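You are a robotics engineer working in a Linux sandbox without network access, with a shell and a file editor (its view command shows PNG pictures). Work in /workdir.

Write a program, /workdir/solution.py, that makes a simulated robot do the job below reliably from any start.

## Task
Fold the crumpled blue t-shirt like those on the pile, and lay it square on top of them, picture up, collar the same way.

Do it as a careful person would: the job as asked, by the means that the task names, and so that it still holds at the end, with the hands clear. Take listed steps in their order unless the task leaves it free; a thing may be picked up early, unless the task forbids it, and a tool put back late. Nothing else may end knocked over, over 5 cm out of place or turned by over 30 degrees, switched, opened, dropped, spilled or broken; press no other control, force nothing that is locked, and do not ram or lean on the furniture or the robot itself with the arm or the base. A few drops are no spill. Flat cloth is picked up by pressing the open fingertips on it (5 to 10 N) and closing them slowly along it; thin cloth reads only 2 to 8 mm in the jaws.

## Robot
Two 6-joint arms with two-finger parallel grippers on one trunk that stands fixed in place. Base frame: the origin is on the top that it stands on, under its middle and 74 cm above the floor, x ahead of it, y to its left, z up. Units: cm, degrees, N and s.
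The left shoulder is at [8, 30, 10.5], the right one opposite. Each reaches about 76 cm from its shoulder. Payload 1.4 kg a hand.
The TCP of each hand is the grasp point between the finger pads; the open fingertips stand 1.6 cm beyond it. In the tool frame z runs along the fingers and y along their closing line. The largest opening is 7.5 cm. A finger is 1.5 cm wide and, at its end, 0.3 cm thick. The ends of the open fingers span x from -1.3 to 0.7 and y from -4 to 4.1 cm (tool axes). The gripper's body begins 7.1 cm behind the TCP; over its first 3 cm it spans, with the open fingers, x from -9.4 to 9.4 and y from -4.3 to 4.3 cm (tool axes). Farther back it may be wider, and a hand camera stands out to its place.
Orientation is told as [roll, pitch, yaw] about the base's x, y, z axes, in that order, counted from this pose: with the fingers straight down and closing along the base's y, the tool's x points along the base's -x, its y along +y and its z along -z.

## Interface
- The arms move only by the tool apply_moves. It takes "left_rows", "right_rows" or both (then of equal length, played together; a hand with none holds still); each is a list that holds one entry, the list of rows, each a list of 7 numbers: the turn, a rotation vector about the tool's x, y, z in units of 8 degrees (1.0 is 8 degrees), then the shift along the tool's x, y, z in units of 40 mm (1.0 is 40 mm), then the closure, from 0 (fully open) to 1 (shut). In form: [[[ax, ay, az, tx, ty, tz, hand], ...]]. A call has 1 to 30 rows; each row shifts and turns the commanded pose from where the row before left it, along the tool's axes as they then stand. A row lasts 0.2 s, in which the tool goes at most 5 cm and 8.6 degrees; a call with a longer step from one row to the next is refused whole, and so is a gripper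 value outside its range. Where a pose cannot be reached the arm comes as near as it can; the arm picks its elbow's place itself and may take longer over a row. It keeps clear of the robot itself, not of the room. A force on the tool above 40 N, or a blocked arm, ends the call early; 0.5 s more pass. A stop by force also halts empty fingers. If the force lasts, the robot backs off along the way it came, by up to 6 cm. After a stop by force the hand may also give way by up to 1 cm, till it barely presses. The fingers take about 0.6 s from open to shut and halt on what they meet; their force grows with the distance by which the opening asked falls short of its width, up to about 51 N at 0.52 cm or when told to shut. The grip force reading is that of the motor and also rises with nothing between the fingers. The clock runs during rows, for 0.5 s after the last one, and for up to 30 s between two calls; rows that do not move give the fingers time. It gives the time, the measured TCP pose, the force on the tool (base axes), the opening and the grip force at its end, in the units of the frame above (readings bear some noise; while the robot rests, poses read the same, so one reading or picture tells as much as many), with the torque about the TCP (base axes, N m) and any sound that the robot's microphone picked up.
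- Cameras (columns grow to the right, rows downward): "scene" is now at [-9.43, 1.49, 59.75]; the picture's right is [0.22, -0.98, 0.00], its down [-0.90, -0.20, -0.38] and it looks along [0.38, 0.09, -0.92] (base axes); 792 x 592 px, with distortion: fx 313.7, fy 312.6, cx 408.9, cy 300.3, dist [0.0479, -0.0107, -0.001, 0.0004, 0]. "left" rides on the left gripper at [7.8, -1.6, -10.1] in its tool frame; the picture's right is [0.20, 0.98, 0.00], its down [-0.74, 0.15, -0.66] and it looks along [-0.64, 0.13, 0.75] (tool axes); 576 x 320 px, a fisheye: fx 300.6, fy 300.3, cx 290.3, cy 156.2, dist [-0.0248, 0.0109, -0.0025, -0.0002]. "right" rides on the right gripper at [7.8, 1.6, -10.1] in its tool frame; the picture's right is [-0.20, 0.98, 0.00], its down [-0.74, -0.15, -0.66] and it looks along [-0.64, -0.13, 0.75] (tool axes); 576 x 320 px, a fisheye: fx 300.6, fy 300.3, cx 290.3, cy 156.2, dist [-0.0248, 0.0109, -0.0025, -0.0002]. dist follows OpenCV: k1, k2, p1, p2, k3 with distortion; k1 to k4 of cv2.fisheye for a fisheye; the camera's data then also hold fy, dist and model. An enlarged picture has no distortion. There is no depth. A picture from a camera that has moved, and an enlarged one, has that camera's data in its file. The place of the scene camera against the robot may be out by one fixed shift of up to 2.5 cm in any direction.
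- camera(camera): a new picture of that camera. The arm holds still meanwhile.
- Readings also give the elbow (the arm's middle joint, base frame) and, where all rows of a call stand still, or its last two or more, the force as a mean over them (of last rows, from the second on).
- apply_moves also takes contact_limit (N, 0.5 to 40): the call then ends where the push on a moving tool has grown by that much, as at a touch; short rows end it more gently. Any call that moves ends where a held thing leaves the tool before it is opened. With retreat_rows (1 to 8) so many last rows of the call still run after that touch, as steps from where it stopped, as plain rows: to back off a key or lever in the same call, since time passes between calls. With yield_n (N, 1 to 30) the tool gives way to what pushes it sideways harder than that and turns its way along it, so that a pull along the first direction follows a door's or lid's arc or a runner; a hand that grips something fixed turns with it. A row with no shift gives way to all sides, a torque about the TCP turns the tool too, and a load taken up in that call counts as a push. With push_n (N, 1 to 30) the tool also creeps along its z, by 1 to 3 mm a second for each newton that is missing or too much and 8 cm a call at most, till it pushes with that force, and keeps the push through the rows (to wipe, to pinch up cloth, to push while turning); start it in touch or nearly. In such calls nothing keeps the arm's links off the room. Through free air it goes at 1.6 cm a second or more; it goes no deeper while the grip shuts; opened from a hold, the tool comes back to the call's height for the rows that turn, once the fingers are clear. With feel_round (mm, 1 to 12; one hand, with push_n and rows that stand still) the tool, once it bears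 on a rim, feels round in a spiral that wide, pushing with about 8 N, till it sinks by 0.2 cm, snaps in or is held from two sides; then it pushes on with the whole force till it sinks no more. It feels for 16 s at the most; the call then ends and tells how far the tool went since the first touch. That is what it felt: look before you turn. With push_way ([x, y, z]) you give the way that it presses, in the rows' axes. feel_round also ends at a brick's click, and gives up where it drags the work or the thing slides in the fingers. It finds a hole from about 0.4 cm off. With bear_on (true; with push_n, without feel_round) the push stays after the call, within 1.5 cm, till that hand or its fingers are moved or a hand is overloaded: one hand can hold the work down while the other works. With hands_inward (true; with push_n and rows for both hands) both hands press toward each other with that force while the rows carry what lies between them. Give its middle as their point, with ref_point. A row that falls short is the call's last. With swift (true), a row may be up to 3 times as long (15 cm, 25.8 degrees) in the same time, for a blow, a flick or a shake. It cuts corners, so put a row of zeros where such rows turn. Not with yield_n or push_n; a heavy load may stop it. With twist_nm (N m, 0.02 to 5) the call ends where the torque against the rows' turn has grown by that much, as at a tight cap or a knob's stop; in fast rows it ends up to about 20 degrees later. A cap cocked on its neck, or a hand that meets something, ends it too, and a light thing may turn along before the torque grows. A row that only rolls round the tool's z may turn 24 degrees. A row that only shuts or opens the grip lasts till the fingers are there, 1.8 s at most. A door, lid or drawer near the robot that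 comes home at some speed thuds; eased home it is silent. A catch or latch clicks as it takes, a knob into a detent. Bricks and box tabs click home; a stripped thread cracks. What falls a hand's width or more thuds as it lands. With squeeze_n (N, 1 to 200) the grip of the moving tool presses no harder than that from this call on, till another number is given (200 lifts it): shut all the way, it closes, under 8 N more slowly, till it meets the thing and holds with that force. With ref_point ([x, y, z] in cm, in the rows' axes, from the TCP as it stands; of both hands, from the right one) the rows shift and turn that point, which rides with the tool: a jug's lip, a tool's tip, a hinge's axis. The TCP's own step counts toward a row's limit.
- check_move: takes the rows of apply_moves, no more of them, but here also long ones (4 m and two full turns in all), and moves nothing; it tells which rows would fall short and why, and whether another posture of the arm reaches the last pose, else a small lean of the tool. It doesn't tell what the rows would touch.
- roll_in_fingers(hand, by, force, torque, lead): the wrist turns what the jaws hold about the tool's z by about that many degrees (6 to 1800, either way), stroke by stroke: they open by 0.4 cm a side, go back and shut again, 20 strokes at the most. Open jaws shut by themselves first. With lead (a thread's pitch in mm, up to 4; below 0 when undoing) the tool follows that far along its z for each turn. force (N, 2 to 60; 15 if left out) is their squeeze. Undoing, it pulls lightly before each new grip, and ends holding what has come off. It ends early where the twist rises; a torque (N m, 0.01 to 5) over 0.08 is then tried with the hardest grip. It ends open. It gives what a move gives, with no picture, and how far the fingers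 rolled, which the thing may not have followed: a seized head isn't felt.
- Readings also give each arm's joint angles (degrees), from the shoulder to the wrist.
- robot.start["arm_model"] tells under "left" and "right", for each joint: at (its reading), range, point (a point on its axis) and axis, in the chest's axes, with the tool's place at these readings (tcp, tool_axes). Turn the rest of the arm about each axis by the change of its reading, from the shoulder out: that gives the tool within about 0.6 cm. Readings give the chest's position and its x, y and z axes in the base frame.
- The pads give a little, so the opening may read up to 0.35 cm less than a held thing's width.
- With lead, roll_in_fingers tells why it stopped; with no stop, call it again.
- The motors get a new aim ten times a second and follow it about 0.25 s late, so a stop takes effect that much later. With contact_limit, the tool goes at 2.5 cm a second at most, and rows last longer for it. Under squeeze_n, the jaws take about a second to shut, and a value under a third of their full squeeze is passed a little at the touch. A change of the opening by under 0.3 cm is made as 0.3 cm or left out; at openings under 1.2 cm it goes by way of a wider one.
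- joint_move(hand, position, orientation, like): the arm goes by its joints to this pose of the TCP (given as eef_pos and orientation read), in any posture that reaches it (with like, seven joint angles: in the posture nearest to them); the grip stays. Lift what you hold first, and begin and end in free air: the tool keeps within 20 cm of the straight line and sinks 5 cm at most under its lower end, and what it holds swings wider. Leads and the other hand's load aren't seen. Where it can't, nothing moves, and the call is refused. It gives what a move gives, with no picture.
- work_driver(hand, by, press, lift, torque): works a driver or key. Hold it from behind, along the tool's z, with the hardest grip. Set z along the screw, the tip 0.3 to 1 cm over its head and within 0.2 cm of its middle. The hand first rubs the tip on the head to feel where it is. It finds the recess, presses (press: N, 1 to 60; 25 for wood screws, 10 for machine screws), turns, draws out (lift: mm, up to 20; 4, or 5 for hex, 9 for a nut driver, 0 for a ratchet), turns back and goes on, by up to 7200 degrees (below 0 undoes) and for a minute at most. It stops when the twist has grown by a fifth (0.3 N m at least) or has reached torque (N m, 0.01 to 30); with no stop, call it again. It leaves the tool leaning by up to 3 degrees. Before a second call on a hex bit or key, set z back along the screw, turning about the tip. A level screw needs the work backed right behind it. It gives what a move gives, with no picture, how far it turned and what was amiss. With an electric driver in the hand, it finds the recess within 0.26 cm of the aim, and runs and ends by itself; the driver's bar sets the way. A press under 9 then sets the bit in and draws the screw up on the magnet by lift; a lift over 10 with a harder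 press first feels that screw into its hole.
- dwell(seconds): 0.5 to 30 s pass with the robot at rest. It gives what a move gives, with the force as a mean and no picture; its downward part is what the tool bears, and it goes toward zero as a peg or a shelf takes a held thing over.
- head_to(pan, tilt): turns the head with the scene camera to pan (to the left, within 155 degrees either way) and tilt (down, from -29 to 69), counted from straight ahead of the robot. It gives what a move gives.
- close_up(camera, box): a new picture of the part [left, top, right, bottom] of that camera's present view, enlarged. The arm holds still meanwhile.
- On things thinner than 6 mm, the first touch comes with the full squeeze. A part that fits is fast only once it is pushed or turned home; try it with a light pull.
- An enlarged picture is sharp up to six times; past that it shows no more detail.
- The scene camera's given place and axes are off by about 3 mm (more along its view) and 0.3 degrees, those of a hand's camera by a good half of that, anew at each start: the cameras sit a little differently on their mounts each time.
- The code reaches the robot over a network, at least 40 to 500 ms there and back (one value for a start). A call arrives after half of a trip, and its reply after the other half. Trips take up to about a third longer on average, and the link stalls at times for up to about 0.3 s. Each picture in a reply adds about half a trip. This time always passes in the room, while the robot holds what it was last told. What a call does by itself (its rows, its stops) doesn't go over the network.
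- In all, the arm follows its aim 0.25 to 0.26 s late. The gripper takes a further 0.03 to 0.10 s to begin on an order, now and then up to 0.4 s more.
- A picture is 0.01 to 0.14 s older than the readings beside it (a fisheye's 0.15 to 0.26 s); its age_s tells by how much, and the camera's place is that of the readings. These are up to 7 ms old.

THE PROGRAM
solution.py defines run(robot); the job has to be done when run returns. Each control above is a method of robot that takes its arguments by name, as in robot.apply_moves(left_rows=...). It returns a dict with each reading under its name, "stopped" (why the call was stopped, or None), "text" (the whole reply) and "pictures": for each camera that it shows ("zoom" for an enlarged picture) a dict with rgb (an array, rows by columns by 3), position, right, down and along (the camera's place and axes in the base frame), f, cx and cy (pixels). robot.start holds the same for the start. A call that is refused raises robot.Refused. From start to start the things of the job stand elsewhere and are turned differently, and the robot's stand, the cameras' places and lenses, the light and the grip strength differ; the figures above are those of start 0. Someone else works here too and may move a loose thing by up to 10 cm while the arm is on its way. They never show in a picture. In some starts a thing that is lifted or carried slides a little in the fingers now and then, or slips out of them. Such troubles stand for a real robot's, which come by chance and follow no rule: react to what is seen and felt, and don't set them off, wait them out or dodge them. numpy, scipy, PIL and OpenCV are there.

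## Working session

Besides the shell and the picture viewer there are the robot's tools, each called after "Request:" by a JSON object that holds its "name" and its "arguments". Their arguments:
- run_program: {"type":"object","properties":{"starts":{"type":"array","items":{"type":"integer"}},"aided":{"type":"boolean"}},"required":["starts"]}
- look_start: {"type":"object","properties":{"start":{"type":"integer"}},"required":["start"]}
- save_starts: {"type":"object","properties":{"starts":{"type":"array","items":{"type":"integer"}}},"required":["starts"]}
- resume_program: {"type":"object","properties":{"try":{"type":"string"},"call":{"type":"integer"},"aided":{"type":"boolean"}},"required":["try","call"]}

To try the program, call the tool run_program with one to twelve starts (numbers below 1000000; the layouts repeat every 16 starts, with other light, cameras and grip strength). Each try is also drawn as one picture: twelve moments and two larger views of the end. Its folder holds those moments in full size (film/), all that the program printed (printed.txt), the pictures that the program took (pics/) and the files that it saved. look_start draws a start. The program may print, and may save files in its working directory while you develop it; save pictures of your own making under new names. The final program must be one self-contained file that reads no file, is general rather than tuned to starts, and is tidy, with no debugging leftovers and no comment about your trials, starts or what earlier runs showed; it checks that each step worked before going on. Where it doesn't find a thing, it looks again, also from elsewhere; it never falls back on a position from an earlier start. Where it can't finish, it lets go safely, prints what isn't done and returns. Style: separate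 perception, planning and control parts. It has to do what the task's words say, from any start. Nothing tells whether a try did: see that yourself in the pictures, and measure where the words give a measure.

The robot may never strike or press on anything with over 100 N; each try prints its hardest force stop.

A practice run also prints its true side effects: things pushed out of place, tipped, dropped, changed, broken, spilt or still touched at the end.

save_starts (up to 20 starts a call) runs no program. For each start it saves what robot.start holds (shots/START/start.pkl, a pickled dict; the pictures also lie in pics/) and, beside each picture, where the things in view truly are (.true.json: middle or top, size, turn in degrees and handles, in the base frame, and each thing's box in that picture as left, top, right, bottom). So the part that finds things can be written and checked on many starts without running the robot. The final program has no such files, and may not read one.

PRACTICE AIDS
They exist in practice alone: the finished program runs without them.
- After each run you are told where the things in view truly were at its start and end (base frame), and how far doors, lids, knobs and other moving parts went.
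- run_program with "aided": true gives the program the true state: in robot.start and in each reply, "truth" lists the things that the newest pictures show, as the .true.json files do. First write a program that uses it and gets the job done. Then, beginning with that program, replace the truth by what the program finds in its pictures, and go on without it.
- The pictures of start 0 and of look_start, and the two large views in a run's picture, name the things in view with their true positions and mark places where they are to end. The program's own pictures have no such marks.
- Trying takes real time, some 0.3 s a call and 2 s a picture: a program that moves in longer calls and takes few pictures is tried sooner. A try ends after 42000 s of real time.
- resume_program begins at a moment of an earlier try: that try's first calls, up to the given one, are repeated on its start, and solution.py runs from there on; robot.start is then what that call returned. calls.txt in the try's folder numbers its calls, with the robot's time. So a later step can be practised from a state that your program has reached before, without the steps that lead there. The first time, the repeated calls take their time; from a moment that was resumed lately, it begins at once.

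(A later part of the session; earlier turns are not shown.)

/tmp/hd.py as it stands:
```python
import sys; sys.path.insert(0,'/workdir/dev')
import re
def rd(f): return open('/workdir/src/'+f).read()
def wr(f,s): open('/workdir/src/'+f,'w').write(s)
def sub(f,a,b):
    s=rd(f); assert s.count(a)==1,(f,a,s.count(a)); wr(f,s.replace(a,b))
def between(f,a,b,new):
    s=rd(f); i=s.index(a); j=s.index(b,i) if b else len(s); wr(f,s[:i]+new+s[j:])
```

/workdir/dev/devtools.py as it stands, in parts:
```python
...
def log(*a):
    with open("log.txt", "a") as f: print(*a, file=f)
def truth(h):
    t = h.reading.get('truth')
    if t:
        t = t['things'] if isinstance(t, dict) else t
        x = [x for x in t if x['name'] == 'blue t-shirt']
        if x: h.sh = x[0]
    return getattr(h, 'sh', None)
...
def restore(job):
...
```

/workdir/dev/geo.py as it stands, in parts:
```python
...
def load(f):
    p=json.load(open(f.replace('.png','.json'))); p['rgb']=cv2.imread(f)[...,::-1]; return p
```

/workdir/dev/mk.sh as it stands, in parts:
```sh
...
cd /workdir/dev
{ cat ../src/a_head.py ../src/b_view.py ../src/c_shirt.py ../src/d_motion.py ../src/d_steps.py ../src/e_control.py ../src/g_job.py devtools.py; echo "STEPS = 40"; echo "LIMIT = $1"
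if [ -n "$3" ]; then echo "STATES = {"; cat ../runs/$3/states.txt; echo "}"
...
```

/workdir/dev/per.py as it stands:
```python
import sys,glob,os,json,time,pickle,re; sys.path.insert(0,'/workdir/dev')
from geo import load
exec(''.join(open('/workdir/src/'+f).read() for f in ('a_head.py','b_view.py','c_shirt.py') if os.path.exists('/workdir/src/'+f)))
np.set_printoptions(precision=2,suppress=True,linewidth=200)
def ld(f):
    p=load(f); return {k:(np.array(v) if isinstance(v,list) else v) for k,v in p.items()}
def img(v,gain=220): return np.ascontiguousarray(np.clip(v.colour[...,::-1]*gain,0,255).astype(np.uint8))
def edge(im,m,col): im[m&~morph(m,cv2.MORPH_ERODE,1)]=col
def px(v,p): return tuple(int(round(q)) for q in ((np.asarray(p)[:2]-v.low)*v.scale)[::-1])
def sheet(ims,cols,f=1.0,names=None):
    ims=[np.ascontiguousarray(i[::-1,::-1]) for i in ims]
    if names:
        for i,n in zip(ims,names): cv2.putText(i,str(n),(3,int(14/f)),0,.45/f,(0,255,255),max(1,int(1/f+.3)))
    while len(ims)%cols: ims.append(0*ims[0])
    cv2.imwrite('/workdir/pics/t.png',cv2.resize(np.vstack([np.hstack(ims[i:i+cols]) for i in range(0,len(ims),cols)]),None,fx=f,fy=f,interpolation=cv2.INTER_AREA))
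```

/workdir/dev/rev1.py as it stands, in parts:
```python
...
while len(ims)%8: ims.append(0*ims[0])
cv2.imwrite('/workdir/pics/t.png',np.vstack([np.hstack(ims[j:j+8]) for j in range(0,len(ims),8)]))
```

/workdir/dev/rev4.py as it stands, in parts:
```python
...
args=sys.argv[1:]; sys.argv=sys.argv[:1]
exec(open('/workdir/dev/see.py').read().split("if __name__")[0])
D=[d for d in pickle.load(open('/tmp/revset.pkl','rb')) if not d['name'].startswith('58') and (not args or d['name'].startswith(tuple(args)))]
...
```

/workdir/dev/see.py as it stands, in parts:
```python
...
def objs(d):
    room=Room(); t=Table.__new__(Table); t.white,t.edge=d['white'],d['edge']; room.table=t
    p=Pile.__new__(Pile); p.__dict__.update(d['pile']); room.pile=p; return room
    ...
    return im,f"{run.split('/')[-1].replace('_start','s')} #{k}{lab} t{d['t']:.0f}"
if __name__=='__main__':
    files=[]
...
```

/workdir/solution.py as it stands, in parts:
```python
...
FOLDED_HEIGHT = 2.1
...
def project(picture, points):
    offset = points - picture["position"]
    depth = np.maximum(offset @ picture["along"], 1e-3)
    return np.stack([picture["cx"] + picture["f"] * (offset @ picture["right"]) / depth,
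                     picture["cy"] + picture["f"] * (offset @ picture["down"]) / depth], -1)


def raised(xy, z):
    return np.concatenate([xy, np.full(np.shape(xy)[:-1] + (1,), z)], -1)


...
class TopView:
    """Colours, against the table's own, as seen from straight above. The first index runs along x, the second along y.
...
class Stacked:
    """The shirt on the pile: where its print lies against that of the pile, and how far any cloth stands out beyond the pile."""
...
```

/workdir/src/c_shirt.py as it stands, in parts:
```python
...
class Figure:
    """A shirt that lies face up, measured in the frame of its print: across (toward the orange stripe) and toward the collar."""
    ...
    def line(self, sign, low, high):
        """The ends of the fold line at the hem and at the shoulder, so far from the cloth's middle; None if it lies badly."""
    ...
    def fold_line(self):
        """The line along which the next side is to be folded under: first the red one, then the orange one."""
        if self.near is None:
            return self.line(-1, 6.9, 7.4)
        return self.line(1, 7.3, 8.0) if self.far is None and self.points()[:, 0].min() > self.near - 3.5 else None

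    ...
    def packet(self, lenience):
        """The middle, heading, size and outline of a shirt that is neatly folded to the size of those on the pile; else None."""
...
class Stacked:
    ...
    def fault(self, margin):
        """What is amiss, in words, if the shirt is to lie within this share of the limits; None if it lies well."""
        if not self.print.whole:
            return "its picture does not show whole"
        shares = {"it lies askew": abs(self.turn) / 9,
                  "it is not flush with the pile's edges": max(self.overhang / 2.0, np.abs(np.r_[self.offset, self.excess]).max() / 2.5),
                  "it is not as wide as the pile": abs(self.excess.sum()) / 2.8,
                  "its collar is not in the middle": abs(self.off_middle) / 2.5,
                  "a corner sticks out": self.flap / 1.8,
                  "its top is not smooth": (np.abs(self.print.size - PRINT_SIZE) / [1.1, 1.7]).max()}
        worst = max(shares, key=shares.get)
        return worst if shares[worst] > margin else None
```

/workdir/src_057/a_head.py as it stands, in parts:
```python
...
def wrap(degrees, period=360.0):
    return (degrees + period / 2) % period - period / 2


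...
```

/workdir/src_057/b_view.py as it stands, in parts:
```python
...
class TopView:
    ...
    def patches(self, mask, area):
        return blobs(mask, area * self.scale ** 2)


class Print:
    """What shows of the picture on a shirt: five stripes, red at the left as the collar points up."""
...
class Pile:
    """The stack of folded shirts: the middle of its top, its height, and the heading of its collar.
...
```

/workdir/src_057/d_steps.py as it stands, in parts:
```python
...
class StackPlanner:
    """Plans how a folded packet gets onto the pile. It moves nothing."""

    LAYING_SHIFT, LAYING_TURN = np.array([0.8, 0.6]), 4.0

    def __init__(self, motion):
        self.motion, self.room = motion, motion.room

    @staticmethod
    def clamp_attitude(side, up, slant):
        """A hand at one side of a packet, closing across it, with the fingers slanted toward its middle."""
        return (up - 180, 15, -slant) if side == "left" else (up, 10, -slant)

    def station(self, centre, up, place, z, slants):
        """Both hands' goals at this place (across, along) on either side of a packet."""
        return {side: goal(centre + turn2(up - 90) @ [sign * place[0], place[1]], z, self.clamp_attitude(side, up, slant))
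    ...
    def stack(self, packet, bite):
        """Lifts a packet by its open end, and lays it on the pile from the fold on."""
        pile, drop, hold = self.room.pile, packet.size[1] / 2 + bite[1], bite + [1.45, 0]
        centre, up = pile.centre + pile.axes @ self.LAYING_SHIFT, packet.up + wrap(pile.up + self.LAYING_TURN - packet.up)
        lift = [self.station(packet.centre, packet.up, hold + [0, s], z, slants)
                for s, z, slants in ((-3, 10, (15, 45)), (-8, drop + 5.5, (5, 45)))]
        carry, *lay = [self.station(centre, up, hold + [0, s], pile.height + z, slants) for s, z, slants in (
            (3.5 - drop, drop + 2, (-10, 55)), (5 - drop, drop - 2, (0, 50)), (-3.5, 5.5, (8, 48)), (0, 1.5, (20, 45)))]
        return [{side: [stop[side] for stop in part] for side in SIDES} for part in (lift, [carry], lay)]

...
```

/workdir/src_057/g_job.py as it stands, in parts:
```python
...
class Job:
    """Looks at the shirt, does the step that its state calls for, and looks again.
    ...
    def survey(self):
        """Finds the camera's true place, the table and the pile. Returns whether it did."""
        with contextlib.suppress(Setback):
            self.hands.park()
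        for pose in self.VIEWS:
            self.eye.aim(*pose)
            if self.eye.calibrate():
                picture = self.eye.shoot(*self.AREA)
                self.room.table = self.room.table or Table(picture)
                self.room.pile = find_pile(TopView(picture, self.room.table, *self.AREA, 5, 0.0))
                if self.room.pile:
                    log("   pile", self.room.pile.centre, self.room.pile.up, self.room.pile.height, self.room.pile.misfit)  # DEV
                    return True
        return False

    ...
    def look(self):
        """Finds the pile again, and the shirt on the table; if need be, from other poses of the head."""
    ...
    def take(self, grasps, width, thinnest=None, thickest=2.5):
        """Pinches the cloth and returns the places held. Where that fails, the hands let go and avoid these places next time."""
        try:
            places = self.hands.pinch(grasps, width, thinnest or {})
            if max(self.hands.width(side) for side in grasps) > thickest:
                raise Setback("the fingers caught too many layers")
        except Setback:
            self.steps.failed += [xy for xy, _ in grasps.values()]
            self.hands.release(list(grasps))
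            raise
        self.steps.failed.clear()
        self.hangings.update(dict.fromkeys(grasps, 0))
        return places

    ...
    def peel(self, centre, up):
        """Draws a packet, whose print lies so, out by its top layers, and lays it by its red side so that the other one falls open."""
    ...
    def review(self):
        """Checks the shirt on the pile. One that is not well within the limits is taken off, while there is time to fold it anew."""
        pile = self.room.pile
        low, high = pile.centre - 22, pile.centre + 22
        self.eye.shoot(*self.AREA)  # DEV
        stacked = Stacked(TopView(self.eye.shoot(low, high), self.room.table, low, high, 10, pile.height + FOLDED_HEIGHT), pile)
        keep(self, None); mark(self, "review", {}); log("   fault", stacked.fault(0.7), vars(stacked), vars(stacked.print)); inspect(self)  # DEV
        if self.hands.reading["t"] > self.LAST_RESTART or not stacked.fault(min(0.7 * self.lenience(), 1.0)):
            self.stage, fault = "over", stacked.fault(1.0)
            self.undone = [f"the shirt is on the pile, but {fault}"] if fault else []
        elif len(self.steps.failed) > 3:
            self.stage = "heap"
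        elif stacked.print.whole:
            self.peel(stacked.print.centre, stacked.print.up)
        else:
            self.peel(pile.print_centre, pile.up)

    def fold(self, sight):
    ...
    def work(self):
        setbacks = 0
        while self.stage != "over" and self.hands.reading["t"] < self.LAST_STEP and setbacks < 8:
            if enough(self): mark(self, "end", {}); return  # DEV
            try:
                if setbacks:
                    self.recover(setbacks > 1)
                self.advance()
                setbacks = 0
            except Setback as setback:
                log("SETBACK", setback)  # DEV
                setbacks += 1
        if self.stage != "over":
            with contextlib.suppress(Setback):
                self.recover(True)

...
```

```bash
cd /workdir; python3 - <<'EOF'
exec(open('/tmp/hd.py').read())
sub('c_shirt.py','/ [1.1, 1.7]).max()}','/ [1.3, 1.7]).max()}')
sub('c_shirt.py','self.line(-1, 6.9, 7.4)','self.line(-1, 6.9, 7.1)')
sub('c_shirt.py','self.line(1, 7.3, 8.0)','self.line(1, 7.3, 7.6)')
sub('d_steps.py','''    LAYING_SHIFT, LAYING_TURN = np.array([0.8, 0.6]), 4.0

    def __init__(self, motion):
        self.motion, self.room = motion, motion.room
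''','''    # The hands aim so far off the pile's middle, and turned by so much at these distances ahead, as the packet drags and the arms give.
    LAYING_SHIFT = np.array([0.6, 0.7])
    LAYING_TURN = (46.0, 54.0), (5.0, -0.5)

    def __init__(self, motion):
        self.motion, self.room = motion, motion.room
        self.shift, self.turn = self.LAYING_SHIFT, 0.0

    def correct(self, offset, turn):
        """Aims the next packet against a part of the error with which the last one came to lie."""
        self.shift = self.shift - 0.5 * np.clip(offset, -2.5, 2.5)
        self.turn -= 0.3 * np.clip(turn, -10, 10)
''')
sub('d_steps.py','''        centre, up = pile.centre + pile.axes @ self.LAYING_SHIFT, packet.up + wrap(pile.up + self.LAYING_TURN - packet.up)
''','''        turn = self.turn + np.interp(pile.centre[0], *self.LAYING_TURN)
        centre, up = pile.centre + pile.axes @ self.shift, packet.up + wrap(pile.up + turn - packet.up)
''')
sub('g_job.py','''        elif stacked.print.whole:
            self.peel(stacked.print.centre, stacked.print.up)
''','''        elif stacked.print.whole:
            if not self.steps.failed:
                self.stacking.correct(stacked.offset, stacked.turn)
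            self.peel(stacked.print.centre, stacked.print.up)
''')
sub('g_job.py','except Setback as setback:\n                log("SETBACK", setback)  # DEV\n','except Setback:\n                log("SETBACK", __import__("sys").exc_info()[1])  # DEV\n')
EOF
sed -n '/def review/,/def fold/p' src/g_job.py; sed -n '/def work/,/def do/p' src/g_job.py
cat > dev/x_lay.py <<'EOF'
def run(robot):
    real = find_pile
    def nearest(view, known=None):
        prints = [(cloth, Print(view, cloth)) for cloth in view.patches(view.cloth, 250)]
        piles = [Pile(view, cloth, picture) for cloth, picture in prints if picture.whole]
        return real(view, known) if known else max(piles, key=lambda p: p.centre[0])
    globals()["find_pile"] = nearest
    job = Job(robot); restore(job); h = job.hands
    job.survey(); job.stage = "packet"
    job.stack(Figure(job.look()).packet(1.5)); pile = job.room.pile
    def no_peel(centre, up): print("would peel; next aim", job.stacking.shift, job.stacking.turn)
    job.peel = no_peel
    job.review(); print(job.stage, job.undone); t = truth(h)
    print(((np.array(t["corners"])[:, :2] - pile.centre) @ pile.axes).round(1).tolist(), [c[2] for c in t["corners"]], "top", t["top_z"])
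    print([l for l in open("log.txt") if "fault" in l][-1][:600])
EOF
dev/mk.sh 900 x_lay.py
```

```text
    def review(self):
        """Checks the shirt on the pile. One that is not well within the limits is taken off, while there is time to fold it anew."""
        pile = self.room.pile
        low, high = pile.centre - 22, pile.centre + 22
        self.eye.shoot(*self.AREA)  # DEV
        stacked = Stacked(TopView(self.eye.shoot(low, high), self.room.table, low, high, 10, pile.height + FOLDED_HEIGHT), pile)
        keep(self, None); mark(self, "review", {}); log("   fault", stacked.fault(0.7), vars(stacked), vars(stacked.print)); inspect(self)  # DEV
        if self.hands.reading["t"] > self.LAST_RESTART or not stacked.fault(min(0.7 * self.lenience(), 1.0)):
            self.stage, fault = "over", stacked.fault(1.0)
            self.undone = [f"the shirt is on the pile, but {fault}"] if fault else []
        elif len(self.steps.failed) > 3:
            self.stage = "heap"
        elif stacked.print.whole:
            if not self.steps.failed:
                self.stacking.correct(stacked.offset, stacked.turn)
            self.peel(stacked.print.centre, stacked.print.up)
        else:
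            self.peel(pile.print_centre, pile.up)

    def fold(self, sight):
    def work(self):
        setbacks = 0
        while self.stage != "over" and self.hands.reading["t"] < self.LAST_STEP and setbacks < 8:
            if enough(self): mark(self, "end", {}); return  # DEV
            try:
                if setbacks:
                    self.recover(setbacks > 1)
                self.advance()
                setbacks = 0
            except Setback:
                log("SETBACK", __import__("sys").exc_info()[1])  # DEV
                setbacks += 1
        if self.stage != "over":
            with contextlib.suppress(Setback):
                self.recover(True)

    def do(self):
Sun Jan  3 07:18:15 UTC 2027
```

Request:
{"name": "resume_program", "arguments": {"try": "057_start1002", "call": 128, "aided": true}}

```text
start 1002: the program ran to its end; ended at 302 s after 56 calls; force stops 0; side effects: none; picture: runs/059_start1002/film.png
truly, at the start (base frame, cm): blue t-shirt middle [30.0, 9.1, 2.4], its own corners (two of the hem, then the upper outer ends) [[28.1, 6.7, 0.1], [30.6, 7.1, 0.1], [32.6, 13.9, 0.1], [33.6, 1.6, 0.7]], the middle of its top edge [26.4, 13.9, 1.0], 23% lying open; folded blue t-shirt middle [53.3, 32.3, 3.1], turned 46.0 degrees; folded blue t-shirt middle [54.0, 32.8, 1.0], turned 44.0 degrees
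truly, at the end (base frame, cm): blue t-shirt middle [54.2, 30.9, 5.3], its own corners (two of the hem, then the upper outer ends) [[43.5, 31.5, 5.0], [54.2, 43.0, 4.8], [50.0, 34.7, 5.6], [51.4, 34.0, 4.9]], the middle of its top edge [46.8, 38.5, 4.3], 30% lying open; folded blue t-shirt middle [53.2, 32.3, 3.1], turned 47.0 degrees; folded blue t-shirt middle [53.8, 32.7, 1.0], turned 44.0 degrees
would peel; next aim [0.6 0.3] -0.14000299561809762
stacked ['the shirt is not folded and on the pile']
[[9.3, 9.6], [-9.9, 9.4], [-10.0, -10.9], [8.5, -10.9]] [4.9, 5.3, 5.3, 6.1] top 7.5
   fault its top is not smooth {'print': <<run_path>.Print object at 0x7f9db6130d10>, 'overhang': np.float64(0.4366316884163357), 'turn': np.float64(0.4666766520603254), 'offset': array([-0.1,  0.7]), 'off_middle': np.float64(0.747623013214572), 'excess': array([0.8, 0.3]), 'flap': np.float64(0.8235423947029545)} {'stripes': {0: array([53.8, 25.7]), 1: array([55.1, 26.7]), 2: array([56.6, 28.1]), 3: array([58.3, 30.1]), 4: array([60.4, 31.6])}, 'up': np.float64(135.06353099728423), 'centre': array([56.9, 29.2]), 'whole': np.True_, 'area': 86.34, 'size': array([11.1,  7.9])}
```

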